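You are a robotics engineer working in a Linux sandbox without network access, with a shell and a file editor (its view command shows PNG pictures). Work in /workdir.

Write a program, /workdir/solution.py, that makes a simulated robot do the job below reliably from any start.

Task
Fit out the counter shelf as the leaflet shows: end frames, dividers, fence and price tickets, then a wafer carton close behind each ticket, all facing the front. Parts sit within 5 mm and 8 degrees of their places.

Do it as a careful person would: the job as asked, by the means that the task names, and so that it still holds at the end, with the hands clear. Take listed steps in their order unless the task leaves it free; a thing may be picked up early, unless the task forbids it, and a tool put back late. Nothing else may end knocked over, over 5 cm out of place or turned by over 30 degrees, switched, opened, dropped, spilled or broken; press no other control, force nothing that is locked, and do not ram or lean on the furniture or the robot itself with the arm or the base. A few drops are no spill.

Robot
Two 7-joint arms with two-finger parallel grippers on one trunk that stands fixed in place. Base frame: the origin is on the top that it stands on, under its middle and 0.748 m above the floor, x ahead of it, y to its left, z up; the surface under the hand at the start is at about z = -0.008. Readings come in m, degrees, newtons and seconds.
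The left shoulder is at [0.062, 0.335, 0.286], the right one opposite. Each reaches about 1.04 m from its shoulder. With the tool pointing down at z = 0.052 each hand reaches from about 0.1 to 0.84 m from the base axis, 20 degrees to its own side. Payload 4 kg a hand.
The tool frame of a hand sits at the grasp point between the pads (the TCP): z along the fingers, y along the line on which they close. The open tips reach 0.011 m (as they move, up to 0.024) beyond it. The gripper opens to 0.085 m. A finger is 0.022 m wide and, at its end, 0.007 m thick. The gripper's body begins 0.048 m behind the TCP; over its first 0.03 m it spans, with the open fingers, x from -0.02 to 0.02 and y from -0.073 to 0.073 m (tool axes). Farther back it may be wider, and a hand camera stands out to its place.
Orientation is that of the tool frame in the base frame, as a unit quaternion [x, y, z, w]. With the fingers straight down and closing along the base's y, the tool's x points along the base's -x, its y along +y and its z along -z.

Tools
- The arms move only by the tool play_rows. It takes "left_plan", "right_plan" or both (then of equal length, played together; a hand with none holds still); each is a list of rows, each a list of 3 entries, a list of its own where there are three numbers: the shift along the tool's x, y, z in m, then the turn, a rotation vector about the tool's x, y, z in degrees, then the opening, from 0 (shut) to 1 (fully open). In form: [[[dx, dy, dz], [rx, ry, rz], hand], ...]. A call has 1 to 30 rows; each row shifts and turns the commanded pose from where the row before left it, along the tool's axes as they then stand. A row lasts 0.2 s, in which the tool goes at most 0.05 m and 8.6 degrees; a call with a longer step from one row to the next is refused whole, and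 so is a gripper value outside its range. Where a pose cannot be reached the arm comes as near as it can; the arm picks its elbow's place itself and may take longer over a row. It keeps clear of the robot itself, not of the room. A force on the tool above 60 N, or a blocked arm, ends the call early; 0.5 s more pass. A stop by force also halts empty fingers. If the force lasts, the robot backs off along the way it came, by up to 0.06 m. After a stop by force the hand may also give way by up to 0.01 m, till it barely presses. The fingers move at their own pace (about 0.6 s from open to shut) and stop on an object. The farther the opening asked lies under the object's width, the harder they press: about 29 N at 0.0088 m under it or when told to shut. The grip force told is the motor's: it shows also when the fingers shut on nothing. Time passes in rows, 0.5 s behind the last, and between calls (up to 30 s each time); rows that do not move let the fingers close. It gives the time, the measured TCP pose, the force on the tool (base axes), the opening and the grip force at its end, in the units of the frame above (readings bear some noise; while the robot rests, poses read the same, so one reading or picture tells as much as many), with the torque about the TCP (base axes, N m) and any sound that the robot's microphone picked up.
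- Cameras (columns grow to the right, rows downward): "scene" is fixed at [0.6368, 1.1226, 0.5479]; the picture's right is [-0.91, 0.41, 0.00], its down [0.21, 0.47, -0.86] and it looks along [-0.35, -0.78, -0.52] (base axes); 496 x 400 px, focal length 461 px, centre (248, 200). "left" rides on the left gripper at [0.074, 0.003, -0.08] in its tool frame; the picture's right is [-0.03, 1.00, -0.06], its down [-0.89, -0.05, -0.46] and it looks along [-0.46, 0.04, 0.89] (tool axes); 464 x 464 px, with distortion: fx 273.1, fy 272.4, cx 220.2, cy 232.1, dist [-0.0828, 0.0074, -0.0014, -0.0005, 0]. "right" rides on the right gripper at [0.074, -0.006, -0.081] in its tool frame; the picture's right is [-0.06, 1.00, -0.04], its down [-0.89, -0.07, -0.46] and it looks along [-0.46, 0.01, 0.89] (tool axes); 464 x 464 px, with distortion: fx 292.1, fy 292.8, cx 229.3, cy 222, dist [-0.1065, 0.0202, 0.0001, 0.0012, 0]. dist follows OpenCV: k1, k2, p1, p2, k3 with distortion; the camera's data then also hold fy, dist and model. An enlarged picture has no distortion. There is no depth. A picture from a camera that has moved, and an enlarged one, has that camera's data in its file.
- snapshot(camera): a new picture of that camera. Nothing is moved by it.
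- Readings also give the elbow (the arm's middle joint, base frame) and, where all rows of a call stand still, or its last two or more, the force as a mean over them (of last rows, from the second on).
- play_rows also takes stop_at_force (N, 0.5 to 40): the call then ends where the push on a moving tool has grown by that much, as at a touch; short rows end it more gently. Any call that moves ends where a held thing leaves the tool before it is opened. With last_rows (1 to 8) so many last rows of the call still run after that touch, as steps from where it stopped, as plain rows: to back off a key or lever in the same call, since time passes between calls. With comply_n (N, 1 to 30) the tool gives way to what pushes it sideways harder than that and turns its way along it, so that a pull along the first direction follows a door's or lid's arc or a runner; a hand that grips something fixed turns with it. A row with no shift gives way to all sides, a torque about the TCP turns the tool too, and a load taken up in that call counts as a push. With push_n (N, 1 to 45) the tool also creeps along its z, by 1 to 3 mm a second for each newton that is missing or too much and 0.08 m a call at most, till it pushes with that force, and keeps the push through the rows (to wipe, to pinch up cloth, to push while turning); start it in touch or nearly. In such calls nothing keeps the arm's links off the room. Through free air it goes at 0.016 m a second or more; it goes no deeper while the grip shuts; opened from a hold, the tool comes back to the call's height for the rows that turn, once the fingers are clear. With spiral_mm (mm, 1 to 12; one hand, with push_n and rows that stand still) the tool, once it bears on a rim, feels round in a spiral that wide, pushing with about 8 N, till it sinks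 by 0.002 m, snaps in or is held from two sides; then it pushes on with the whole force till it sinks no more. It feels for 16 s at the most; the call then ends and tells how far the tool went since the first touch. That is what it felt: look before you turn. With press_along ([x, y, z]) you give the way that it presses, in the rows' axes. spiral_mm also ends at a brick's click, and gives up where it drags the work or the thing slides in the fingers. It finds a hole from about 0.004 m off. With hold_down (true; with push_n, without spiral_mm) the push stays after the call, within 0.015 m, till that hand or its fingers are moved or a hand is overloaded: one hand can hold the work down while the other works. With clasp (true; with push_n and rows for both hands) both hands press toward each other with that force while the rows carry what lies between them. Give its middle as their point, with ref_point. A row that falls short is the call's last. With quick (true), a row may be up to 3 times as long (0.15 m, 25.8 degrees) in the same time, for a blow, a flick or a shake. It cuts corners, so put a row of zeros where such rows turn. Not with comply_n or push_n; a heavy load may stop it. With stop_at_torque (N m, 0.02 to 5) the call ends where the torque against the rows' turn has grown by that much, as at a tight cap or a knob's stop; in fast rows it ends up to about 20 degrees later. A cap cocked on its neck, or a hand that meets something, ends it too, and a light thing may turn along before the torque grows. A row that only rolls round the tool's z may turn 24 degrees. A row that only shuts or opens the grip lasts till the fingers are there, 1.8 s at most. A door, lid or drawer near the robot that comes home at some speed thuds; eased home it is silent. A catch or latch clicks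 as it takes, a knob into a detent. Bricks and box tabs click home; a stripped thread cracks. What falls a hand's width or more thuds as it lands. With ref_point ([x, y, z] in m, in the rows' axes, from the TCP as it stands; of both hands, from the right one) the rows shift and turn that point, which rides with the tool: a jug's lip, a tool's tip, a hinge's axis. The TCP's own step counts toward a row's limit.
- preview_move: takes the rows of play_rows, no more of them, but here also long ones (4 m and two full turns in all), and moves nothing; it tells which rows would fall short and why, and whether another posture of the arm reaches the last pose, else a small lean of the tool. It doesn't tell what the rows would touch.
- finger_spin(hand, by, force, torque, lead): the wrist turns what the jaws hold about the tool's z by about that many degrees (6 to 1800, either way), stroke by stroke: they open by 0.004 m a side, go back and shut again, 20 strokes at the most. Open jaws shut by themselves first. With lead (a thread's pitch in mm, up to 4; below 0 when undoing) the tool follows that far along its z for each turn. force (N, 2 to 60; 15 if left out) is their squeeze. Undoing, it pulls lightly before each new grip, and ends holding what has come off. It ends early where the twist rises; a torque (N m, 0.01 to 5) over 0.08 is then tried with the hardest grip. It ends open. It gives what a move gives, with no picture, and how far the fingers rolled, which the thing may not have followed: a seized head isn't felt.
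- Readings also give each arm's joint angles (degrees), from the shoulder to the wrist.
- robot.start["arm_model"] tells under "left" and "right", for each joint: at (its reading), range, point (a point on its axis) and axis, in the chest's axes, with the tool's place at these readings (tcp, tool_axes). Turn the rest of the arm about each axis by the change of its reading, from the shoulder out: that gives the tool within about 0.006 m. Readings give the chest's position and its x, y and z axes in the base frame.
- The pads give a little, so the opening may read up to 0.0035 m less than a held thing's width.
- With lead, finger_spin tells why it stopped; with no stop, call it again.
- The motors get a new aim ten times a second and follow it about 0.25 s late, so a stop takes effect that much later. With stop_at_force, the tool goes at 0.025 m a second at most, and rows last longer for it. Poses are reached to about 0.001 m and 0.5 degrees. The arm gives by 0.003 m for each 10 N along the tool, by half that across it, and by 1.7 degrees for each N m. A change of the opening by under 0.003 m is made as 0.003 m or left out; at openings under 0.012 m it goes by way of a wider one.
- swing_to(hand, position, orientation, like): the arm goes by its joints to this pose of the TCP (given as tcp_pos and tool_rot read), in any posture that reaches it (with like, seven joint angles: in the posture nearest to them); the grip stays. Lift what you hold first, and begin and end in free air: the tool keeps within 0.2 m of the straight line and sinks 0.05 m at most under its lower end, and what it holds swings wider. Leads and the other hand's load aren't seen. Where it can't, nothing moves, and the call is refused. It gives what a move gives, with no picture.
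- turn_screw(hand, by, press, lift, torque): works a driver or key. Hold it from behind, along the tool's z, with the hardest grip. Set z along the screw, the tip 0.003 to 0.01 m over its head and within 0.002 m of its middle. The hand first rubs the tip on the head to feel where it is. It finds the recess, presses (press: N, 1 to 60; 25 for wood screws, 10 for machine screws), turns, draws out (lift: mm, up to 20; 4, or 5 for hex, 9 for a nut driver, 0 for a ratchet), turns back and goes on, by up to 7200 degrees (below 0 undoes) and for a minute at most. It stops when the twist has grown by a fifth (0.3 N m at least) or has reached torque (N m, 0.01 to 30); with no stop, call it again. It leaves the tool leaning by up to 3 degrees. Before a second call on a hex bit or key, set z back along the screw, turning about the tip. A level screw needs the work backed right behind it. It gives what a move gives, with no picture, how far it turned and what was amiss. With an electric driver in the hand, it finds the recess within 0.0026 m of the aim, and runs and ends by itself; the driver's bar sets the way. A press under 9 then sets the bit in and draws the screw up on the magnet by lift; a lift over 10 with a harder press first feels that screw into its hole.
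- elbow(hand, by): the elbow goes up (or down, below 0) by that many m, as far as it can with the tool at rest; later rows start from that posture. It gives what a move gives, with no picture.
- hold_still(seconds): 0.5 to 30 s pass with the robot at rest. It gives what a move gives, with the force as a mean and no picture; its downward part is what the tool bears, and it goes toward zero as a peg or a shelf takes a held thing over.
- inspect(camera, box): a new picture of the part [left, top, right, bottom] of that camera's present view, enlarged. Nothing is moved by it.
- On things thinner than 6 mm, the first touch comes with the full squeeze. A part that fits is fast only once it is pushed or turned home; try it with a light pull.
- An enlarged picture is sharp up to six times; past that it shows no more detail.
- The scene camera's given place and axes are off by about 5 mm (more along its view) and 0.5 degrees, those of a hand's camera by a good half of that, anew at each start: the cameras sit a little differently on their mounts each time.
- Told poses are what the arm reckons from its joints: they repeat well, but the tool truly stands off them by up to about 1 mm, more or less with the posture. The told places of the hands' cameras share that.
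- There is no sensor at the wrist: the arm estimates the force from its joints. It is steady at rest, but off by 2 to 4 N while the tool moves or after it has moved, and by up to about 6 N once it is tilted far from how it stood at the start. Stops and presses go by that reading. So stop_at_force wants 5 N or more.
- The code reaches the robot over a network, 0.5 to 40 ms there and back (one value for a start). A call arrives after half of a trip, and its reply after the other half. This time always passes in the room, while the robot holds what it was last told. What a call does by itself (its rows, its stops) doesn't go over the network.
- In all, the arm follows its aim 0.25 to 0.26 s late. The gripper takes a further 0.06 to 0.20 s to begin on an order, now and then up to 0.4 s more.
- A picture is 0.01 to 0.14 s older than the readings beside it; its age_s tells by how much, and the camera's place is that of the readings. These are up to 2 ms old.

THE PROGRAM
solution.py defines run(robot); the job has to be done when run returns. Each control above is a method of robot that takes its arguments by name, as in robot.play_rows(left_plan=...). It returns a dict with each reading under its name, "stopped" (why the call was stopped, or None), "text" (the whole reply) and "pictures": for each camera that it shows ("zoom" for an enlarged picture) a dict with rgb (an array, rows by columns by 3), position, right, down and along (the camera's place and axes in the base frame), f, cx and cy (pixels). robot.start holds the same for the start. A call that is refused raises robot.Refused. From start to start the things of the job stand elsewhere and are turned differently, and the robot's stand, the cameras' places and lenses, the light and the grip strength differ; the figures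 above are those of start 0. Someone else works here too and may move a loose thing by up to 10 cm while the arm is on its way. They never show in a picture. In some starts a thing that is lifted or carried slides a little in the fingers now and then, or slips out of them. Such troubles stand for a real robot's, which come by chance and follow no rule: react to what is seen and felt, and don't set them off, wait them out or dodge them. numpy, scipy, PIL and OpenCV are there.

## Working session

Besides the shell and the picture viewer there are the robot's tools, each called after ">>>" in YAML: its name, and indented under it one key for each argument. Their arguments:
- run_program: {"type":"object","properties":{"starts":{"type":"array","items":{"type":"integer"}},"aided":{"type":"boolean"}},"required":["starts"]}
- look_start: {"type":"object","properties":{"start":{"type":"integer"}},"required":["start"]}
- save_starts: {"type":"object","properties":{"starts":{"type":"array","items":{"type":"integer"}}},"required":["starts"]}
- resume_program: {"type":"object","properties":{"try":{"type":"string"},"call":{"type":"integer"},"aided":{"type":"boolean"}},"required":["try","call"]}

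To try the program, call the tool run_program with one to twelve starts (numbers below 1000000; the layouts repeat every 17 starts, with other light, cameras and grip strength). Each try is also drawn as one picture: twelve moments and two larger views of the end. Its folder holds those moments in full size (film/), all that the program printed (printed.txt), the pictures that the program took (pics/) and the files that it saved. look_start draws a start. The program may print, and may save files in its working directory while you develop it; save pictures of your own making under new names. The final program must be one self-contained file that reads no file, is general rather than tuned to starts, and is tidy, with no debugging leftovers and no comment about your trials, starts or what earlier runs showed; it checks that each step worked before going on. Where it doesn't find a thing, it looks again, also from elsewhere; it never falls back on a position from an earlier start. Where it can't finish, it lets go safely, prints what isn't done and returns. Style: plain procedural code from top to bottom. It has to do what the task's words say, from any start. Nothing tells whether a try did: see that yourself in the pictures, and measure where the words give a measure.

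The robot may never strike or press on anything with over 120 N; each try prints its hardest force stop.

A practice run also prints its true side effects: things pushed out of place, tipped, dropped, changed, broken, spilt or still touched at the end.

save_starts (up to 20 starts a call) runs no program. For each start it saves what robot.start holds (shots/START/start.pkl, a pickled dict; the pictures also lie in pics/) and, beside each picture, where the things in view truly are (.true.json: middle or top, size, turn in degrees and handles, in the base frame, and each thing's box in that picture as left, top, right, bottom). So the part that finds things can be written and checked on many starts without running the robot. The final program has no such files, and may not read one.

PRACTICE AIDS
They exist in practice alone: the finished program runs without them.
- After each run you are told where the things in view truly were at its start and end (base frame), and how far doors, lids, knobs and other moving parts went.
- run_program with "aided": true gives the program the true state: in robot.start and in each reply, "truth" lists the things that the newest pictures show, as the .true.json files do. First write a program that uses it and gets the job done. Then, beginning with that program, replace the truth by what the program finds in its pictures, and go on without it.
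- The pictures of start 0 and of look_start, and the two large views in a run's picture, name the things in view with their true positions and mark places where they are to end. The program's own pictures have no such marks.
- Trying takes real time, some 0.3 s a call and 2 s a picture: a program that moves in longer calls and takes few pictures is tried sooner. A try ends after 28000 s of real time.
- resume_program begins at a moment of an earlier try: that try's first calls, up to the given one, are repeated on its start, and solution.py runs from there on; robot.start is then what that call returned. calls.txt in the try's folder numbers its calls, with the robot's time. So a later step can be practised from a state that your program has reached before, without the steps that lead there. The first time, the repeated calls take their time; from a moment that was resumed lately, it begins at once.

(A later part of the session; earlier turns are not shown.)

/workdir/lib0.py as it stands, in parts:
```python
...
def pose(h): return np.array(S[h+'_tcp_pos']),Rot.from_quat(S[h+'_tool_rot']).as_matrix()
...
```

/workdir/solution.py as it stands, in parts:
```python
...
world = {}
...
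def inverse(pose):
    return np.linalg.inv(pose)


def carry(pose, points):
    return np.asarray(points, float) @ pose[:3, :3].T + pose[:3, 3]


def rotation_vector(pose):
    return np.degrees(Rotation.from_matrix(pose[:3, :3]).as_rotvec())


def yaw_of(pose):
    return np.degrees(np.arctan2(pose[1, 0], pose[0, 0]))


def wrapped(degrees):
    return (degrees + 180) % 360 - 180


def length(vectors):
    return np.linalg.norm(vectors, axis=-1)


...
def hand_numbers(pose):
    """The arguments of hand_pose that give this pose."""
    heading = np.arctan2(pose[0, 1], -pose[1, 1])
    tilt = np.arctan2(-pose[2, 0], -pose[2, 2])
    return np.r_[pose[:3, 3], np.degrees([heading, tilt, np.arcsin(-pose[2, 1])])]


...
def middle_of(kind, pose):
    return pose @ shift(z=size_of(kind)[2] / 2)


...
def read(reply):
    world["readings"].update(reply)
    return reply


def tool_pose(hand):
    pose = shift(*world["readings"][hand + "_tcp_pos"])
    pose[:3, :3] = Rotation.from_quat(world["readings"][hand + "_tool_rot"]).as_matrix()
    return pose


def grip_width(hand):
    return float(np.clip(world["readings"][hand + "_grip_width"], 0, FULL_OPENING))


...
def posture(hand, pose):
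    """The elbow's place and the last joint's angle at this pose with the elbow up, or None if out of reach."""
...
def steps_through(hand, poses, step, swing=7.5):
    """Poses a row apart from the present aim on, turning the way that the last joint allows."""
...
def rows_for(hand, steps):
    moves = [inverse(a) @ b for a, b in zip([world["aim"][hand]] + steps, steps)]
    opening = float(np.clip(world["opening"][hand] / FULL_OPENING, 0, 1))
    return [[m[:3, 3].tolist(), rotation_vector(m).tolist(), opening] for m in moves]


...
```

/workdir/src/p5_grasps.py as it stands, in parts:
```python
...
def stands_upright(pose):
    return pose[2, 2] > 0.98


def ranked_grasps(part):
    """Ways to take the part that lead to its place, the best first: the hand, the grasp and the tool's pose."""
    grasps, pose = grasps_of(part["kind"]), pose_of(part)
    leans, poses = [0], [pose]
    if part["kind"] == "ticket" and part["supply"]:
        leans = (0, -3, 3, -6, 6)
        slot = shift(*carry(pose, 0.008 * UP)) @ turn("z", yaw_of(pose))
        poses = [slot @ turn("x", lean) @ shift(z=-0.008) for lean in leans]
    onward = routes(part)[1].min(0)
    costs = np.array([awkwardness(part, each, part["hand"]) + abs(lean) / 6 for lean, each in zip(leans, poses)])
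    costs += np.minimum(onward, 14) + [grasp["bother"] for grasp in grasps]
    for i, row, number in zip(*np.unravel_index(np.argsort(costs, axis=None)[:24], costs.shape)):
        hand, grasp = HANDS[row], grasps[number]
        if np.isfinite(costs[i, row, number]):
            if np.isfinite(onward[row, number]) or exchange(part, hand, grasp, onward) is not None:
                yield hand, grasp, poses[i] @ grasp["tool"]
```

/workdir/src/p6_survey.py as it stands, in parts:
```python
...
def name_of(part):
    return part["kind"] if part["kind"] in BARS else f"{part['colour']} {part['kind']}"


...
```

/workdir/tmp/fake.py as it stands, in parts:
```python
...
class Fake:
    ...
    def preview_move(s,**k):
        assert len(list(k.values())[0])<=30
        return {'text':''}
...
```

```bash
cd /workdir; cat src/dev.py; echo ------; cat tmp/fake.py; echo ------; cat tmp/f3.py; echo -----; cat tmp/f4.py; echo -----; cat tmp/f5.py; echo ----; cat off.py; ls runs; ls
```

```text
# ---- development wrapper
import pickle as _pk, time as _tm, traceback as _tb, copy as _cp
np.set_printoptions(precision=4,suppress=True,linewidth=170)
_n=[0]
_look=look
def look(hand,points=None):
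    v=_look(hand,points); _n[0]+=1
    w={k:x for k,x in world.items() if k not in('robot','lens','readings','memo')}
    w['readings']={k:x for k,x in world['readings'].items() if k not in('pictures','truth')}
    if 'lens' in world: w['lens']={h:dict(l,maps={},rgb=np.zeros((464,1,1),np.uint8)) for h,l in world['lens'].items()}
    _pk.dump((dict(v,maps={}),w),open('v%03d.pk'%_n[0],'wb')); v['n']=_n[0]
    return v
def log(*a):
    with open('log.txt','a') as f: print('[%5.1f v%d]'%(world['readings']['time'],_n[0]),*a,file=f)
_play=play
def play(hand,poses,step=0.035,**o):
    why=_play(hand,poses,step,**o); r=world['readings']
    with open('moves.txt','a') as f:
        arm=posture(hand,tool_pose(hand))
        print('[%5.1f v%d]'%(r['time'],_n[0]),hand[0],[hand_numbers(p).round(3).tolist() for p in poses],'miss',((inverse(poses[-1])@tool_pose(hand))[:3,3]*1000).round(1),'q',r[hand+'_joint angles'],'model',arm and (round(arm[1]),round(1000*length(arm[0]-r[hand+'_elbow']))),'w',r[hand+'_grip_width'],r[hand+'_grip_force'],'F',r[hand+'_contact_force'],why and why[:90],[l for l in r['text'].split('\n') if 'heard' in l],file=f)
    return why
def in_reach(hand,poses):
    rows=rows_for(hand,steps_through(hand,poses,step=0.3,swing=50))
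    try: t=world["robot"].preview_move(**{hand+"_plan":rows})["text"]
    except world["robot"].Refused as e: t='fall short REFUSED '+str(e)
    if 'fall short' in t: log('  preview',hand,len(rows),[hand_numbers(p).round(3).tolist() for p in [world['aim'][hand]]+list(poses)],t[:260].replace('\n',' '))
    return 'fall short' not in t
------
exec(open('/workdir/off.py').read())
sys.path.insert(0,'/workdir/tmp'); from lay import things,layout
class Fake:
    class Refused(Exception): pass
    def __init__(s,i):
        s.start=pickle.load(open(f'/workdir/shots/{i}/start.pkl','rb')); s.r={k:v for k,v in s.start.items() if k!='pictures'}; s.r['text']=''; s.r['stopped']=None
        s.T={};s.M={}
        for h in HANDS:
            T=shift(*s.r[h+'_tcp_pos']);T[:3,:3]=Rotation.from_quat(s.r[h+'_tool_rot']).as_matrix(); s.T[h]=T; p=s.start['pictures'][h]
            C=np.eye(4); C[:3]=np.column_stack([p[k] for k in('right','down','along','position')]); s.M[h]=inverse(T)@C
    def play_rows(s,**k):
        for h in HANDS:
            for d,r,o in k.get(h+'_plan',[]):
                assert length(d)<=0.05 and length(r)<=8.6,(d,r)
                s.T[h]=s.T[h]@nudge([*d,*np.radians(r)]); s.r[h+'_grip_width']=max(o*0.085,0.003); s.r['time']+=0.2
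                s.r[h+'_tcp_pos']=s.T[h][:3,3].tolist(); s.r[h+'_tool_rot']=Rotation.from_matrix(s.T[h][:3,:3]).as_quat(); a=posture(h,s.T[h])
                if a: s.r[h+'_elbow']=a[0]; s.r[h+'_joint angles']=[0]*6+[a[1]*(1 if h=='right' else -1)]
        s.r['time']+=0.5; return dict(s.r)
    def hold_still(s,seconds): s.r['time']+=seconds; return dict(s.r)
    def preview_move(s,**k):
        assert len(list(k.values())[0])<=30
        return {'text':''}
    def snapshot(s,camera):
        C=s.T[camera]@s.M[camera]; return {'pictures':{camera:dict(s.start['pictures'][camera],**dict(zip(('right','down','along','position'),C[:3].T)))}}
    def inspect(s,camera,box): return {'pictures':{'zoom':s.snapshot(camera)['pictures'][camera]}}
NM={'red':'raspberry','yellow':'honey','green':'pandan','purple':'taro'}
def setup(i):
    global TRUE
    for f in (part_body,grasps_of): f.cache_clear()
    s,z,O,a,c,b,T=layout(i); begin(Fake(i)); world.update(scale=s,counter=z); TRUE={}
    SH=shift(*O,z)@turn('z',np.degrees(a))
    slots=[shift(*c,z+0.004)@turn('z',np.degrees(b))@scaled(x,y) for x in(-.045,.045) for y in(-.0975,-.1425)]
    for t in T:
        for k in SIZE:
            if k in t['name']:
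                col=next((c for c in COLOURS if c in t['name'] or NM[c] in t['name']),'dark'); P=shift(*t['centre'][:2],z+0.004)@turn('z',t['yaw'])
                TRUE.setdefault((k,col),[]).append(P); slots=[S for S in slots if length((S-P)[:3,3])>0.02]
    for col in COLOURS:
        if ('ticket',col) not in TRUE: TRUE['ticket',col]=[slots.pop()@turn('z',180*chance.integers(2))]
    return SH
def detect(part,views,middle,upright): return TRUE[part['kind'],part['colour']].pop()
SEEN=[]
def polish(part,pose,views,leeway,pivot=None,rounds=5):
    sn=np.mean([edge_profiles(part,pose,v,scenery(part),np.array([0,0.0002]))[3] for v in views]); SEEN.append(int(sn*10)); return pose,1.0,1.0
def print_misfit(part,pose,views): return float(not np.allclose(pose,pose_of(part)))
def is_gripped(h,g): return True
def follow_shelf(v): pass
def close_on(h,g): set_opening(h,g['width'])
_sd=set_down
def set_down(part,pose):
    h=part['hand']; a=hand_numbers(world['aim'][h])[3:]; _sd(part,pose); P=inverse(world['shelf'])@pose
    OUT.append('%s(%d,%d)>%d(%d)'%(h[0].upper(),a[1],a[2],P[0,3]*1000/world['scale'],hand_numbers(world['aim'][h])[4]))
_ho=hand_over
def hand_over(part,pose): OUT.append(part['hand'][0].upper()+'-HO'); _ho(part,pose)
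OUT=[]
if __name__=='__main__':
  for i in map(int,sys.argv[1:]):
    t0=time.time(); SH=setup(i); park('right'); world['shelf']=SH; world['parts']=list_parts(); survey('block'); survey('insert')
    for p in world['parts']:
        OUT.clear(); SEEN.clear(); install(p); print(i,name_of(p),is_placed(p),*OUT,SEEN,flush=True)
    SEEN.clear(); review(); print(i,'review',SEEN,world['readings']['time'],time.time()-t0)
if DBG:
    src=open('/workdir/src/p4_motion.py').read(); src=src[src.index('def way_is_clear'):src.index('def possible_ways')]
    for k in range(3): src=src.replace('return False','return WHY.append((%d,hand_numbers(pose).round(3).tolist()))'%k,1)
    exec(src); WHY=[]
    _wt=way_to
    def way_to(hand,goal,onward=()):
        WHY.clear(); w=_wt(hand,goal,onward)
        if w is None: print('NOWAY',hand,hand_numbers(world['aim'][hand]).round(3),hand_numbers(goal).round(3),bool(held_by(hand))); print('   ',*WHY[4::max(len(WHY)//6,1)],sep='\n    ')
        return w
------
__name__='x'; exec(open('/workdir/tmp/fake.py').read())
for i in map(int,sys.argv[1:]):
    t0=time.time(); SH=setup(i); park('right'); world['shelf']=SH; world['parts']=list_parts(); survey('block'); survey('insert'); line=[]
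    for p in world['parts']:
        OUT.clear(); SEEN.clear()
        try:
            for k in range(6):
                if not is_placed(p): (pass_on if p['hand'] else take)(p)
        except Trouble as e:
            OUT.append('!!'+str(e)); p.update(hand=None,pose=goal_poses(p)[0])
        line.append(p['kind'][0]+':'+' '.join(OUT)+('*%d'%len(p['failures']) if p['failures'] else ''))
    review(); print(i,' | '.join(line).replace('(0,0)','').replace('(0)',''),round(world['readings']['time']),round(time.time()-t0),flush=True)
-----
__name__='x'; exec(open('/workdir/tmp/fake.py').read())
for i in map(int,sys.argv[1:]):
    SH=setup(i); world['shelf']=SH; world['parts']=list_parts(); look_round=lambda *a:[]; polish=lambda p,P,*a,**k:(P,1,1); park=rise=lambda h:0; survey('block'); survey('insert')
    for p in world['parts'][:5]: p['pose']=goal_poses(p)[0]
    for p in world['parts'][5:]:
      if p['kind']!='fence':
        G=grasps_of(p['kind']); b=np.array([g['bother'] for g in G]); pose=p['pose']
        A=np.min([awkwardness(p,pose@shift(z=.008)@turn('x',l)@shift(z=-.008))+abs(l)/6 for l in((0,-3,3,-6,6) if p['kind']=='ticket' else (0,))],0)+b
        P,T=routes(p); tot=A+T.min(0); r,n=np.unravel_index(tot.argmin(),tot.shape)
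        print(i,name_of(p).ljust(14),'dL',int(1000*length((pose[:3,3]-SHOULDER['left'])[:2])),'pick',A.min(1).round(1),'place',(T[0]+b).min(1).round(1),'direct',(A+T[0]).min(1).round(1),'best',tot.min(1).round(1),HANDS[r],hand_numbers(pose@G[n]['tool'])[3:5].round(),T[:,r,n].argmin(),flush=True)
      p['pose']=goal_poses(p)[0]
-----
__name__='x'; exec(open('/workdir/tmp/fake.py').read())
for i,col in ((4,'purple'),(6,'yellow'),(9,'green'),(11,'yellow'),(11,'green'),(15,'green')):
    SH=setup(i); world['shelf']=SH; world['parts']=list_parts(); look_round=lambda *a:[]; polish=lambda p,P,*a,**k:(P,1,1); park=rise=lambda h:0; survey('block'); survey('insert')
    for p in world['parts'][:5]: p['pose']=goal_poses(p)[0]
    s,z,O,a,c,b,T=layout(i); I=shift(*c,z+0.004)@turn('z',np.degrees(b))
    rel=lambda p:(1000*carry(inverse(I),p))[:2].round()
    print(i,'scale',round(s,3),'L base',rel(SHOULDER['left']),'pole',rel((0,0,0)),'R base',rel(SHOULDER['right']),'frame',rel(world['parts'][1]['pose'][:3,3]))
    for p in world['parts'][5:9]: p['lost']=True
    S=scenery()
    for x in(-.045,.045):
        P=I@scaled(x,-.0975); out=[]
        for pitch in(-75,-60,-45,-32,-20,0,20,32,45,60,75):
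            best={}
            for off,lean,flip,d in itertools.product((-.014,0,.014),(0,3,6),(0,180),(0.013,)):
                tool=P@shift(z=.008)@turn('x',lean)@shift(off,0,size_of('ticket')[2]-.008)@turn('y',pitch)@turn('x',180)@turn('z',flip)@shift(z=d-.024)
                r=gap(carry(tool,hand_body(0.016)[1]),S)
                for h in HANDS:
                    if posture(h,tool): best[h]=max(best.get(h,-1),r)
            out.append('%d:%s/%s'%(pitch,*[round(1000*best[h]) if h in best else '-' for h in HANDS]))
        print('   ',x,*out)
----
import os; os.environ["OPENBLAS_NUM_THREADS"]="1"
import glob,pickle,sys,time
for f in sorted(glob.glob('/workdir/src/p[0-9]_*.py')): exec(compile(open(f).read(),f,'exec'))
np.set_printoptions(precision=4,suppress=True,linewidth=170)
def ldv(run,n,setw=True):
    v,w=pickle.load(open(glob.glob(f'/workdir/runs/{run}/v{n:03d}.pk')[0],'rb'))
    v.setdefault('hand',v.get('camera')); v.setdefault('other arm',np.zeros((0,10,4))); v['n']=n
    if setw:
        world.clear(); world.update({'cast':{h:np.ones(3) for h in HANDS},'parts':[],'supplies':[]}); world.update(w)
    return v
def draw(v,polys,k=2,im=None,col=(0,255,255),hid=False):
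    if im is None:
        im=v['rgb'][:,:,::-1].copy()
        if hid: im[picture_map(v,'hidden')>0,0]=150
        im=cv2.resize(im,None,fx=k,fy=k,interpolation=cv2.INTER_CUBIC); cv2.putText(im,str(v.get('n')),(4,14),0,0.5,(0,255,255),1)
    for P in polys:
        uv=(project(v,np.atleast_2d(P))+0.5)*k-0.5
        if len(uv)==1: cv2.circle(im,tuple(np.round(uv[0]*16).astype(int)),8,col,-1,cv2.LINE_AA,4)
        else: cv2.polylines(im,[np.round(np.clip(uv,-1e4,1e4)*16).astype(np.int32)],False,col,1,cv2.LINE_AA,4)
    return im
def lines(kind,pose):
    if kind in BARS: return [carry(pose,beads(a,b,0.02)) for a,b,_ in wires_of(kind)]
    B=corners(size_of(kind)); s=size_of(kind)
    return [carry(pose,beads(B[i],B[j],0.02)) for i,j in itertools.combinations(range(8),2) if i^j in(1,2,4)]+[carry(pose,np.array([(-.15,-.5,.8),(0,-.5,1),(.15,-.5,.8)])*s)]
def mont(ims,cols,f='/workdir/tmp/a.png'):
    h=max(i.shape[0] for i in ims);w=max(i.shape[1] for i in ims); W=np.zeros((h*((len(ims)+cols-1)//cols),w*cols,3),np.uint8)
    for k,i in enumerate(ims):
        if i.ndim==2: i=np.dstack([np.clip(i*255,0,255).astype(np.uint8)]*3)
        W[h*(k//cols):h*(k//cols)+i.shape[0],w*(k%cols):w*(k%cols)+i.shape[1]]=i
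    cv2.imwrite(f,W)
import os
DBG=int(os.environ.get('DBG',0))
002_start0
003_start0
004_start0
005_start0
006_start0
007_start0
007_start7
008_start1
008_start10
008_start11
008_start12
008_start16
008_start4
008_start5
008_start8
009_start0
009_start8
010_start1
010_start10
010_start11
010_start2
010_start3
010_start4
010_start5
010_start6
010_start7
010_start9
011_start0
012_start0
013_start0
014_start118
014_start12
014_start27
014_start4
014_start45
014_start7
geo0.py
lib0.py
mont.py
off.py
pics
runs
shots
solution.py
src
start0
tmp
```

View /workdir/start0/pics/000_scene.png

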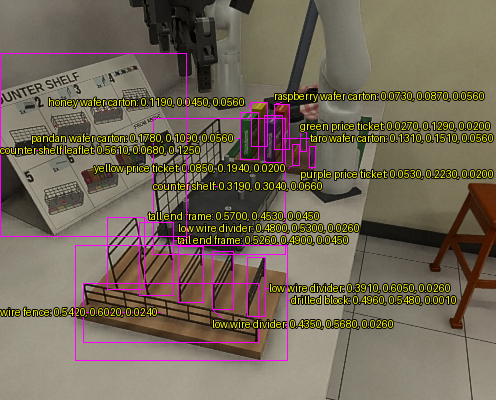

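```bash
cd /workdir; cat shots/0/pics/*left*.true.json | head -c 1500; echo; ls shots/0 shots/0/pics; cat tmp/lay.py; ls runs/014_start4 | head -50; cat runs/014_start4/printed.txt | head
```

```text
{"time_s": 0.0, "things": [{"name": "counter shelf", "centre": [0.319, 0.304, 0.066], "size": [0.324, 0.177, 0.149], "yaw": -134.0, "tilt": 0, "foot_top_z": [-0.008, 0.141], "box": [-43, -31, 213, 225]}, {"name": "wire fence", "centre": [0.542, 0.602, 0.024], "size": [0.289, 0.004, 0.057], "yaw": -40.0, "tilt": 2, "foot_top_z": [-0.004, 0.053], "box": [237, 145, 369, 283]}, {"name": "tall end frame", "centre": [0.57, 0.453, 0.045], "size": [0.1, 0.004, 0.098], "yaw": -130.0, "tilt": 3, "foot_top_z": [-0.004, 0.094], "box": [176, 215, 231, 278]}, {"name": "tall end frame", "centre": [0.526, 0.49, 0.045], "size": [0.1, 0.004, 0.098], "yaw": -130.0, "tilt": 3, "foot_top_z": [-0.004, 0.094], "box": [200, 190, 256, 251]}, {"name": "low wire divider", "centre": [0.48, 0.53, 0.026], "size": [0.1, 0.004, 0.06], "yaw": -130.0, "tilt": 2, "foot_top_z": [-0.004, 0.056], "box": [225, 160, 280, 208]}, {"name": "low wire divider", "centre": [0.435, 0.568, 0.026], "size": [0.1, 0.004, 0.06], "yaw": -130.0, "tilt": 2, "foot_top_z": [-0.004, 0.056], "box": [250, 129, 308, 178]}, {"name": "low wire divider", "centre": [0.391, 0.605, 0.026], "size": [0.1, 0.004, 0.06], "yaw": -130.0, "tilt": 2, "foot_top_z": [-0.004, 0.056], "box": [276, 96, 337, 147]}, {"name": "raspberry wafer carton", "centre": [0.073, 0.087, 0.056], "size": [0.058, 0.029, 0.121], "yaw": 48.0, "tilt": 0, "foot_top_z": [-0.004, 0.117]}, {"name": "yellow price ticket", "centre": [0.085, 0.194, 0.02], "size": [0.058, 0.003, 0.0
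shots/0:
pics
start.pkl

shots/0/pics:
000_left.json
000_left.png
000_left.true.json
000_right.json
000_right.png
000_right.true.json
000_scene.json
000_scene.png
000_scene.true.json
import json,numpy as np
def things(i):
    seen={}
    for c in ['scene','left','right']:
        for t in json.load(open(f'/workdir/shots/{i}/pics/000_{c}.true.json'))['things']: seen[(t['name'],tuple(t['centre']))]=t
    return list(seen.values())
def layout(i):
    T=things(i); sh=[t for t in T if t['name']=='counter shelf'][0]; s=sh['size'][0]/0.336; z=sh['foot_top_z'][0]
    a=np.radians(sh['yaw']); O=np.array(sh['centre'][:2])-0.032*s*np.array([-np.sin(a),np.cos(a)])
    C=[t for t in T if 'carton' in t['name']]; b=np.radians(np.mean([t['yaw']%180 for t in T if 'carton' in t['name'] or 'ticket' in t['name']])-180)
    c=np.mean([t['centre'][:2] for t in C],0)
    return s,z,O,a,c,b,T
if __name__=='__main__':
  for i in range(17):
    s,z,O,a,c,b,T=layout(i); R=lambda a:np.array([[np.cos(a),-np.sin(a)],[np.sin(a),np.cos(a)]])
    pk=[O+s*R(a)@[x,-0.054] for x in(-.117,-.039,.039,.117)]; tk=[c+s*R(b)@[x,y] for y in(-.0975,-.1425) for x in(-.045,.045)]
    L=np.array([.06,.33]);Rr=np.array([.06,-.33]); n=lambda P,B:[int(1000*np.linalg.norm(p-B)) for p in P]
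    print(i,round(s,3),'pk L',n(pk,L),'R',n(pk,Rr),'tk L',n(tk,L),'base rel outer tk',(R(b).T@(L-tk[2])*1000).round(),'flip',[t['name'][0] for t in T if 'ticket' in t['name'] and t['yaw']>0])
    if i in(8,10): print([(t['name'][:9],(R(b).T@(np.array(t['centre'][:2])-c)/s*1000).round().tolist()) for t in T if 'carton' in t['name'] or 'ticket' in t['name'] or 'insert' in t['name']])
calls.txt
film
film.png
log.txt
moves.txt
pics
printed.txt
solution.py
v001.pk
v002.pk
v003.pk
v004.pk
v005.pk
v006.pk
v007.pk
v008.pk
v009.pk
v010.pk
v011.pk
v012.pk
v013.pk
v014.pk
v015.pk
v016.pk
v017.pk
v018.pk
v019.pk
v020.pk
v021.pk
v022.pk
v023.pk
v024.pk
v025.pk
```

```bash
cd /workdir/src; cat > dev.py <<'EOF'


# ---- development wrapper
import pickle as _pk, time as _tm, traceback as _tb, copy as _cp, sys as _sys, builtins as _bi
np.set_printoptions(precision=4,suppress=True,linewidth=170)
_n=[0]; _truth={}
class _Proxy:
    def __init__(s,r): s._r=r; s.start=r.start; s.Refused=r.Refused
    def __getattr__(s,k):
        f=getattr(s._r,k)
        def g(**a):
            out=f(**a)
            if k in('snapshot','inspect') and out.get('truth'):
                t=out['truth']; _truth['things']=t['things'] if isinstance(t,dict) else t
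            return out
        return g
_look=look
def look(hand,points=None):
    v=_look(hand,points); _n[0]+=1
    w={k:x for k,x in world.items() if k not in('robot','lens','readings','memo')}
    w['readings']={k:x for k,x in world['readings'].items() if k not in('pictures','truth')}
    if 'lens' in world: w['lens']={h:dict(l,maps={},rgb=np.zeros((464,1,1),np.uint8)) for h,l in world['lens'].items()}
    _pk.dump((dict(v,maps={},truth=_truth.get('things')),w),open('v%03d.pk'%_n[0],'wb')); v['n']=_n[0]
    return v
def log(*a):
    with open('log.txt','a') as f: _bi.print('[%5.1f v%d]'%(world['readings']['time'],_n[0]),*a,file=f)
def print(*a):
    log('PRINT',*a); _bi.print(*a)
_play=play
def play(hand,poses,step=0.035,**o):
    why=_play(hand,poses,step,**o); r=world['readings']
    with open('moves.txt','a') as f:
        arm=posture(hand,tool_pose(hand))
        _bi.print('[%5.1f v%d]'%(r['time'],_n[0]),hand[0],[hand_numbers(p).round(3).tolist() for p in poses],'miss',((inverse(poses[-1])@tool_pose(hand))[:3,3]*1000).round(1),'q',r[hand+'_joint angles'],'model',arm and (round(arm[1]),round(1000*length(arm[0]-r[hand+'_elbow']))),'w',r[hand+'_grip_width'],r[hand+'_grip_force'],'F',r[hand+'_contact_force'],why and why[:90],[l for l in r['text'].split('\n') if 'heard' in l],file=f)
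    heard=[l for l in r['text'].split('\n') if 'heard' in l]
    if why or heard: log('   stop',hand,_sys._getframe(2).f_code.co_name,'short',(1000*(poses[-1]-tool_pose(hand))[:3,3]).round(1),'F',r[hand+'_contact_force'],why and why[:70],*heard)
    return why
def in_reach(hand,poses):
    rows=rows_for(hand,steps_through(hand,poses,step=0.3,swing=50))
    try: t=world["robot"].preview_move(**{hand+"_plan":rows})["text"]
    except world["robot"].Refused as e: t='fall short REFUSED '+str(e)
    if 'fall short' in t:
        with open('refused.txt','a') as f: _bi.print(_n[0],hand,len(rows),[hand_numbers(p).round(3).tolist() for p in [world['aim'][hand]]+list(poses)],t[:260].replace('\n',' '),file=f)
    return 'fall short' not in t
def _err(part,pose):
    m=middle_of(part['kind'],pose); c=[t for t in _truth.get('things',[]) if part['kind'] in t['name']]
    if not c: return ''
    t=min(c,key=lambda t:length(t['centre']-m[:3,3]))
    return 'TRUE %s yaw %d tilt %d/%d'%((1000*carry(inverse(m),t['centre'])).round(1),wrapped(t['yaw']-yaw_of(pose)),t['tilt'],np.degrees(np.arccos(min(1,pose[2,2]))).round())
_polish=polish
def polish(part,pose,views,*a,**k):
    P,m,s=_polish(part,pose,views,*a,**k); fr=_sys._getframe(1); who=fr.f_code.co_name
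    if who=='fit_standing': who='fs:'+fr.f_back.f_code.co_name
    if who not in('detect','fs:survey'):
        d=inverse(middle_of(part['kind'],pose))@middle_of(part['kind'],P)
        log('   fit',who,name_of(part) if 'review' in who else '','m %.2f s %.2f'%(m,s),(1000*d[:3,3]).round(1),rotation_vector(d).round(1),_err(part,P))
    return P,m,s
_drift=shelf_drift
def shelf_drift(views):
    d=_drift(views); log('   drift',views[0]['hand'],None if d is None else ((1000*d[:2,3]).round(1),round(float(yaw_of(d)),2))); return d
def _wrap(name):
    f=globals()[name]
    def g(part,*a):
        log(name,name_of(part),part['hand'] or '',*[(1000*carry(inverse(world['shelf']),p[:3,3])).round() for p in a]); f(part,*a)
        if name=='take': h=part['hand']; log('   took',h,hand_numbers(tool_pose(h))[3:].round(),'depth',part['grip']['depth'],'w %.4f/%.4f'%(grip_width(h),part['grip']['width']),world['readings'][h+'_grip_force'])
    globals()[name]=g
for _k in('take','set_down','hand_over','examine','search_for','lay_aside'): _wrap(_k)
_run=run
def run(robot):
    try: _run(_Proxy(robot))
    except Exception: log(_tb.format_exc()); _bi.print(_tb.format_exc()[-600:])
    log('END'); _pk.dump({k:world[k] for k in('shelf','scale','parts')},open('end.pk','wb'))
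EOF
python - <<'EOF'
import re
s=open('/workdir/src/p5_grasps.py').read()
s=s.replace('if part["kind"] == "ticket" and part["supply"]:','if part["kind"] == "ticket" and stands_upright(pose) and not part["hand"]:')
open('/workdir/src/p5_grasps.py','w').write(s)
EOF
cat p[0-9]_*.py dev.py > ../solution.py; cd ..; timeout 500 python tmp/f3.py 0 1 & cd /workdir; timeout 500 python tmp/f3.py 2 3; wait
```

```text
0 e:L>-155 | e:L>156 | d:L>-78 | d:L>0 | d:L>78 | t:L(10,0)>-117(9) | t:R(20,6)>-38(19) L(0,-6)>-38 | t:R(0,6)>39 | t:L(32,0)>117(31)*2 | f:L>0 | c:L>-117 | c:L>-38 | c:L>39 | c:R>117 605 81
2 e:L>-155 | e:L>156 | d:L>-78 | d:L>0 | d:L>78 | t:R(0,6)>117 L(10,0)>-116(10) | t:L(45,2)>-38(45) L(10,0)>-38(9) | t:L(32,-2)>39(32) | t:R(-10,6)>117(-9) | f:L>0 | c:L>-116 | c:L>-38 | c:L>39 | c:L(20,0)>116(20) 609 82Traceback (most recent call last):
  File "/workdir/tmp/f3.py", line 12, in <module>
    review(); print(i,' | '.join(line).replace('(0,0)','').replace('(0)',''),round(world['readings']['time']),round(time.time()-t0),flush=True)
    ~~~~~~^^
  File "/workdir/src/p7_job.py", line 247, in review
    park("right")
    ~~~~^^^^^^^^^
  File "/workdir/src/p4_motion.py", line 224, in park
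    travel(hand, hand_pose(*PARKING[hand]))
    ~~~~~~^^^^^^^^^^^^^^^^^^^^^^^^^^^^^^^^^
  File "/workdir/src/p4_motion.py", line 209, in travel
    raise Trouble(f"the {hand} hand has no clear way")
x.Trouble: the right hand has no clear way
Traceback (most recent call last):
  File "/workdir/tmp/f3.py", line 12, in <module>
    review(); print(i,' | '.join(line).replace('(0,0)','').replace('(0)',''),round(world['readings']['time']),round(time.time()-t0),flush=True)
    ~~~~~~^^
  File "/workdir/src/p7_job.py", line 247, in review
    park("right")
    ~~~~^^^^^^^^^
  File "/workdir/src/p4_motion.py", line 224, in park
    travel(hand, hand_pose(*PARKING[hand]))
    ~~~~~~^^^^^^^^^^^^^^^^^^^^^^^^^^^^^^^^^
  File "/workdir/src/p4_motion.py", line 209, in travel
    raise Trouble(f"the {hand} hand has no clear way")
x.Trouble: the right hand has no clear way
```

>>> run_program:
  starts: [0,2,3,5]
  aided: true

```text
start 0: the program ran to its end; ended at 2088 s after 2000 calls; force stops 0; side effects: wj wafer tray tipped; picture: runs/015_start0/film.png
truly, at the start (base frame, m): counter shelf middle [0.319, 0.304, 0.066], turned -134.0 degrees; wire fence middle [0.542, 0.602, 0.024], turned -40.0 degrees; tall end frame middle [0.57, 0.453, 0.045], turned -130.0 degrees; tall end frame middle [0.526, 0.49, 0.045], turned -130.0 degrees; low wire divider middle [0.48, 0.53, 0.026], turned -130.0 degrees; low wire divider middle [0.435, 0.568, 0.026], turned -130.0 degrees; low wire divider middle [0.391, 0.605, 0.026], turned -130.0 degrees; raspberry wafer carton middle [0.073, 0.087, 0.056], turned 48.0 degrees; yellow price ticket middle [0.085, 0.194, 0.02], turned 48.0 degrees; honey wafer carton middle [0.119, 0.045, 0.056], turned 48.0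 degrees; green price ticket middle [0.027, 0.129, 0.02], turned 48.0 degrees; pandan wafer carton middle [0.178, 0.109, 0.056], turned -132.0 degrees; purple price ticket middle [0.053, 0.223, 0.02], turned 48.0 degrees; taro wafer carton middle [0.131, 0.151, 0.056], turned -133.0 degrees; counter shelf leaflet middle [0.561, 0.068, 0.125], turned -147.0 degrees; drilled block middle [0.496, 0.548, 0.001], turned -130.0 degrees
truly, at the end (base frame, m): counter shelf middle [0.319, 0.304, 0.066], turned -135.0 degrees; wire fence middle [0.281, 0.341, 0.05], turned -135.0 degrees; tall end frame middle [0.223, 0.183, 0.07], turned 135.0 degrees; tall end frame middle [0.434, 0.397, 0.07], turned 135.0 degrees; low wire divider middle [0.385, 0.347, 0.051], turned 135.0 degrees; low wire divider middle [0.278, 0.238, 0.051], turned 135.0 degrees; low wire divider middle [0.33, 0.291, 0.051], turned 135.0 degrees; red price ticket middle [0.338, 0.442, 0.024], turned -135.0 degrees; raspberry wafer carton middle [0.095, 0.126, 0.085], turned -133.0 degrees; yellow price ticket middle [0.286, 0.389, 0.024], turned -135.0 degrees; honey wafer carton middle [0.143, 0.085, 0.082], turned -137.0 degrees; green price ticket middle [0.233, 0.336, 0.024], turned -135.0 degrees; pandan wafer carton middle [0.118, 0.06, 0.029], turned 43.0 degrees; purple price ticket middle [0.026, 0.199, 0.016], turned -141.0 degrees; taro wafer carton middle [0.086, 0.119, 0.028], turned 47.0 degrees; delivery insert middle [0.03, 0.083, 0.079], turned 27.0 degrees
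The purple ticket: it is not where it was.
The purple ticket: the left camera has no view.
The purple ticket: the left camera has no view.
The red carton: no hand can get at it.
The red carton: the right hand has no clear way.
The red carton: the right hand has no clear way.
The red carton: the right hand has no clear way.
The red carton: the right hand has no clear way.
The red carton: the right hand has no clear way.
The red carton: the right hand has no clear way.
The yellow carton: the fingers did not get hold of it.
The yellow carton: the fingers did not get hold of it.
The yellow carton: the fingers did not get hold of it.
The yellow carton: the fingers did not get hold of it.
The yellow carton: the fingers did not get hold of it.
The yellow carton: the fingers did not get hold of it.
The yellow carton: the right hand did not arrive (stopped in row 7 (right hand): the arm was blocked (upper arm on something outside); the commanded pose is now the measured one).
The green carton: the left camera has no view.
The green carton: the left camera has no view.
The green carton: the left camera has no view.
The purple carton: the left camera has no view.
The purple carton: the left camera has no view.
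The purple carton: the left camera has no view.
Stopped: the left camera has no view.
Not done: purple ticket, red carton, yellow carton, green carton, purple carton.

start 2: the program ran to its end; ended at 1028 s after 636 calls; force stops 0; side effects: none; picture: runs/015_start2/film.png
truly, at the start (base frame, m): counter shelf middle [0.389, 0.354, 0.069], turned -136.0 degrees; wire fence middle [0.575, 0.656, 0.028], turned -29.0 degrees; tall end frame middle [0.63, 0.518, 0.048], turned -119.0 degrees; tall end frame middle [0.581, 0.545, 0.048], turned -119.0 degrees; low wire divider middle [0.528, 0.574, 0.03], turned -119.0 degrees; low wire divider middle [0.479, 0.602, 0.03], turned -119.0 degrees; low wire divider middle [0.429, 0.629, 0.03], turned -119.0 degrees; red price ticket middle [0.077, 0.147, 0.024], turned -132.0 degrees; raspberry wafer carton middle [0.122, 0.105, 0.059], turned -132.0 degrees; yellow price ticket middle [0.134, 0.209, 0.024], turned 48.0 degrees; honey wafer carton middle [0.167, 0.064, 0.059], turned 48.0 degrees; green price ticket middle [0.102, 0.238, 0.024], turned 48.0 degrees; pandan wafer carton middle [0.225, 0.127, 0.059], turned -132.0 degrees; purple price ticket middle [0.045, 0.175, 0.024], turned -132.0 degrees; taro wafer carton middle [0.179, 0.168, 0.059], turned 48.0 degrees; counter shelf leaflet middle [0.581, 0.077, 0.129], turned -118.0 degrees
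truly, at the end (base frame, m): counter shelf middle [0.389, 0.354, 0.069], turned -135.0 degrees; wire fence middle [0.352, 0.392, 0.053], turned 45.0 degrees; tall end frame middle [0.298, 0.241, 0.073], turned 135.0 degrees; tall end frame middle [0.505, 0.444, 0.073], turned 134.0 degrees; low wire divider middle [0.349, 0.29, 0.054], turned 135.0 degrees; low wire divider middle [0.455, 0.395, 0.054], turned 135.0 degrees; low wire divider middle [0.402, 0.343, 0.054], turned 135.0 degrees; red price ticket middle [0.411, 0.489, 0.028], turned -135.0 degrees; raspberry wafer carton middle [0.449, 0.453, 0.084], turned -135.0 degrees; yellow price ticket middle [0.358, 0.437, 0.028], turned -135.0 degrees; honey wafer carton middle [0.397, 0.399, 0.084], turned -136.0 degrees; green price ticket middle [0.306, 0.386, 0.028], turned -135.0 degrees; pandan wafer carton middle [0.342, 0.351, 0.084], turned -135.0 degrees; purple price ticket middle [0.253, 0.334, 0.028], turned -135.0 degrees; taro wafer carton middle [0.293, 0.296, 0.084], turned -136.0 degrees; delivery insert middle [0.136, 0.149, 0.006], turned -132.0 degrees
The red carton: it does not go in.
The shelf is fitted out.

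start 3: the program ran to its end; ended at 940 s after 844 calls; force stops 0; side effects: none; picture: runs/015_start3/film.png
truly, at the start (base frame, m): counter shelf middle [0.342, 0.341, 0.07], turned -122.0 degrees; wire fence middle [0.581, 0.63, 0.026], turned -25.0 degrees; tall end frame middle [0.651, 0.489, 0.048], turned -115.0 degrees; tall end frame middle [0.596, 0.514, 0.048], turned -115.0 degrees; low wire divider middle [0.538, 0.54, 0.028], turned -115.0 degrees; low wire divider middle [0.483, 0.565, 0.028], turned -115.0 degrees; low wire divider middle [0.429, 0.591, 0.028], turned -115.0 degrees; red price ticket middle [0.038, 0.166, 0.022], turned 47.0 degrees; raspberry wafer carton middle [0.167, 0.046, 0.059], turned 47.0 degrees; yellow price ticket middle [0.132, 0.201, 0.022], turned 47.0 degrees; honey wafer carton middle [0.228, 0.113, 0.059], turned 47.0 degrees; green price ticket middle [0.071, 0.135, 0.022], turned -133.0 degrees; pandan wafer carton middle [0.18, 0.157, 0.059], turned -133.0 degrees; purple price ticket middle [0.099, 0.232, 0.022], turned -133.0 degrees; taro wafer carton middle [0.119, 0.091, 0.059], turned 47.0 degrees; drilled block middle [0.55, 0.563, 0.002], turned -115.0 degrees
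truly, at the end (base frame, m): counter shelf middle [0.342, 0.341, 0.07], turned -122.0 degrees; wire fence middle [0.581, 0.63, 0.026], turned -25.0 degrees; tall end frame middle [0.276, 0.201, 0.074], turned 148.0 degrees; tall end frame middle [0.442, 0.467, 0.074], turned 148.0 degrees; low wire divider middle [0.316, 0.264, 0.054], turned 148.0 degrees; low wire divider middle [0.359, 0.332, 0.054], turned 148.0 degrees; low wire divider middle [0.399, 0.397, 0.054], turned 148.0 degrees; red price ticket middle [0.331, 0.486, 0.026], turned -122.0 degrees; raspberry wafer carton middle [0.189, 0.09, 0.066], turned 56.0 degrees; yellow price ticket middle [0.29, 0.419, 0.026], turned -123.0 degrees; honey wafer carton middle [0.232, 0.154, 0.065], turned 56.0 degrees; green price ticket middle [0.087, 0.144, 0.014], turned -145.0 degrees; pandan wafer carton middle [0.171, 0.18, 0.059], turned -124.0 degrees; purple price ticket middle [0.249, 0.354, 0.026], turned -122.0 degrees; taro wafer carton middle [0.119, 0.105, 0.059], turned 56.0 degrees; delivery insert middle [0.133, 0.151, 0.003], turned -124.0 degrees
ear the other arm); the commanded pose is now the measured one).
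The green ticket: no hand can get at it.
The green ticket: the right hand was stopped (out of reach).
The green ticket: the left camera has no view.
The green ticket: the left camera has no view.
The green ticket: the left camera has no view.
The green ticket: the left camera has no view.
The green ticket: the left camera has no view.
The purple ticket: no hand can get at it.
The purple ticket: the right hand has no clear way.
The purple ticket: the right hand has no clear way.
The purple ticket: the right hand has no clear way.
The purple ticket: the right hand has no clear way.
The purple ticket: the right hand has no clear way.
The purple ticket: the right hand has no clear way.
The fence: the right hand has no clear way.
The fence: the right hand has no clear way.
The fence: the right hand has no clear way.
The fence: the right hand has no clear way.
The fence: the right hand has no clear way.
The fence: the right hand has no clear way.
The fence: the right hand has no clear way.
The red carton: the right hand has no clear way.
The red carton: the right hand did not arrive (out of reach).
The red carton: the right hand did not arrive (out of reach).
The red carton: the right hand did not arrive (out of reach).
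The red carton: the right hand did not arrive (out of reach).
The red carton: the right hand did not arrive (out of reach).
The red carton: the right hand did not arrive (out of reach).
The yellow carton: the right hand did not arrive (out of reach).
The yellow carton: the right hand did not arrive (out of reach).
The yellow carton: the right hand did not arrive (out of reach).
The green carton: the right hand did not arrive (out of reach).
The green carton: the right hand did not arrive (out of reach).
The green carton: the right hand did not arrive (out of reach).
The purple carton: the right hand has no clear way.
The purple carton: the right hand did not arrive (out of reach).
The purple carton: the right hand did not arrive (out of reach).
The purple carton: the right hand did not arrive (out of reach).
The purple carton: the right hand did not arrive (out of reach).
The purple carton: the right hand did not arrive (out of reach).
The purple carton: the right hand did not arrive (out of reach).
Stopped: the right hand has no clear way.
Stopped: the right hand has no clear way.
Not done: green ticket, purple ticket, fence, red carton, yellow carton, green carton, purple carton.

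start 5: the program ran to its end; ended at 4382 s after 2742 calls; force stops 0; side effects: none; picture: runs/015_start5/film.png
truly, at the start (base frame, m): counter shelf middle [0.372, 0.354, 0.076], turned -131.0 degrees; wire fence middle [0.601, 0.67, 0.03], turned -30.0 degrees; tall end frame middle [0.661, 0.514, 0.053], turned -120.0 degrees; tall end frame middle [0.605, 0.546, 0.053], turned -120.0 degrees; low wire divider middle [0.547, 0.58, 0.032], turned -120.0 degrees; low wire divider middle [0.492, 0.612, 0.032], turned -120.0 degrees; low wire divider middle [0.436, 0.644, 0.032], turned -120.0 degrees; red price ticket middle [0.076, 0.159, 0.025], turned 48.0 degrees; raspberry wafer carton middle [0.243, 0.139, 0.065], turned 48.0 degrees; yellow price ticket middle [0.04, 0.19, 0.025], turned -131.0 degrees; honey wafer carton middle [0.18, 0.067, 0.065], turned 49.0 degrees; green price ticket middle [0.139, 0.231, 0.025], turned -131.0 degrees; pandan wafer carton middle [0.191, 0.185, 0.065], turned 49.0 degrees; purple price ticket middle [0.103, 0.262, 0.025], turned -131.0 degrees; taro wafer carton middle [0.128, 0.113, 0.065], turned 49.0 degrees; drilled block middle [0.561, 0.602, 0.004], turned -120.0 degrees
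truly, at the end (base frame, m): counter shelf middle [0.372, 0.354, 0.076], turned -131.0 degrees; wire fence middle [0.326, 0.395, 0.058], turned 49.0 degrees; tall end frame middle [0.279, 0.219, 0.081], turned 139.0 degrees; tall end frame middle [0.499, 0.469, 0.081], turned 139.0 degrees; low wire divider middle [0.448, 0.392, 0.028], turned -27.0 degrees; low wire divider middle [0.386, 0.34, 0.059], turned 139.0 degrees; low wire divider middle [0.332, 0.279, 0.059], turned 139.0 degrees; red price ticket middle [0.021, 0.082, -0.004], turned 54.0 degrees; raspberry wafer carton middle [0.435, 0.468, 0.095], turned -131.0 degrees; honey wafer carton middle [0.402, 0.372, 0.097], turned 48.0 degrees; green price ticket middle [0.276, 0.384, 0.029], turned -131.0 degrees; pandan wafer carton middle [0.322, 0.343, 0.093], turned -132.0 degrees; purple price ticket middle [0.094, 0.277, 0.026], turned -143.0 degrees; taro wafer carton middle [0.266, 0.281, 0.093], turned -131.0 degrees; delivery insert middle [0.116, 0.167, 0.007], turned -143.0 degrees
he arm was blocked (upper arm on something outside); the commanded pose is now the measured one).
The divider: no hand can get at it.
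The divider: no hand can get at it.
The divider: no hand can get at it.
The divider: no hand can get at it.
The divider: no hand can get at it.
The divider: no hand can get at it.
The divider: no hand can get at it.
The red ticket: no hand can get at it.
The red ticket: no hand can get at it.
The red ticket: no hand can get at it.
The red ticket: no hand can get at it.
The red ticket: no hand can get at it.
The red ticket: no hand can get at it.
The red ticket: no hand can get at it.
The yellow ticket: no hand can get at it.
The yellow ticket: no hand can get at it.
The yellow ticket: no hand can get at it.
The yellow ticket: no hand can get at it.
The yellow ticket: no hand can get at it.
The yellow ticket: no hand can get at it.
The yellow ticket: no hand can get at it.
The purple ticket: no hand can get at it.
The purple ticket: no hand can get at it.
The purple ticket: no hand can get at it.
The purple ticket: no hand can get at it.
The purple ticket: no hand can get at it.
The purple ticket: no hand can get at it.
The purple ticket: no hand can get at it.
The yellow carton: the right hand did not arrive (stopped in row 11 (right hand): the arm was blocked (upper arm on something outside); the commanded pose is now the measured one).
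The yellow carton: the right hand did not arrive (stopped in row 12 (right hand): the arm was blocked; the commanded pose is now the measured one).
The yellow carton: the right hand did not arrive (stopped in row 12 (right hand): the arm was blocked (upper arm on something outside); the commanded pose is now the measured one).
The yellow carton: the right hand did not arrive (stopped in row 12 (right hand): the arm was blocked; the commanded pose is now the measured one).
The yellow carton: the right hand did not arrive (stopped in row 13 (right hand): the arm was blocked (upper arm on something outside); the commanded pose is now the measured one).
The yellow carton: the right hand did not arrive (stopped in row 13 (right hand): the arm was blocked (upper arm on something outside); the commanded pose is now the measured one).
The yellow carton: the right hand did not arrive (stopped in row 14 (right hand): the arm was blocked (upper arm on something outside); the commanded pose is now the measured one).
Not done: divider, red ticket, yellow ticket, purple ticket, red carton, yellow carton.
```

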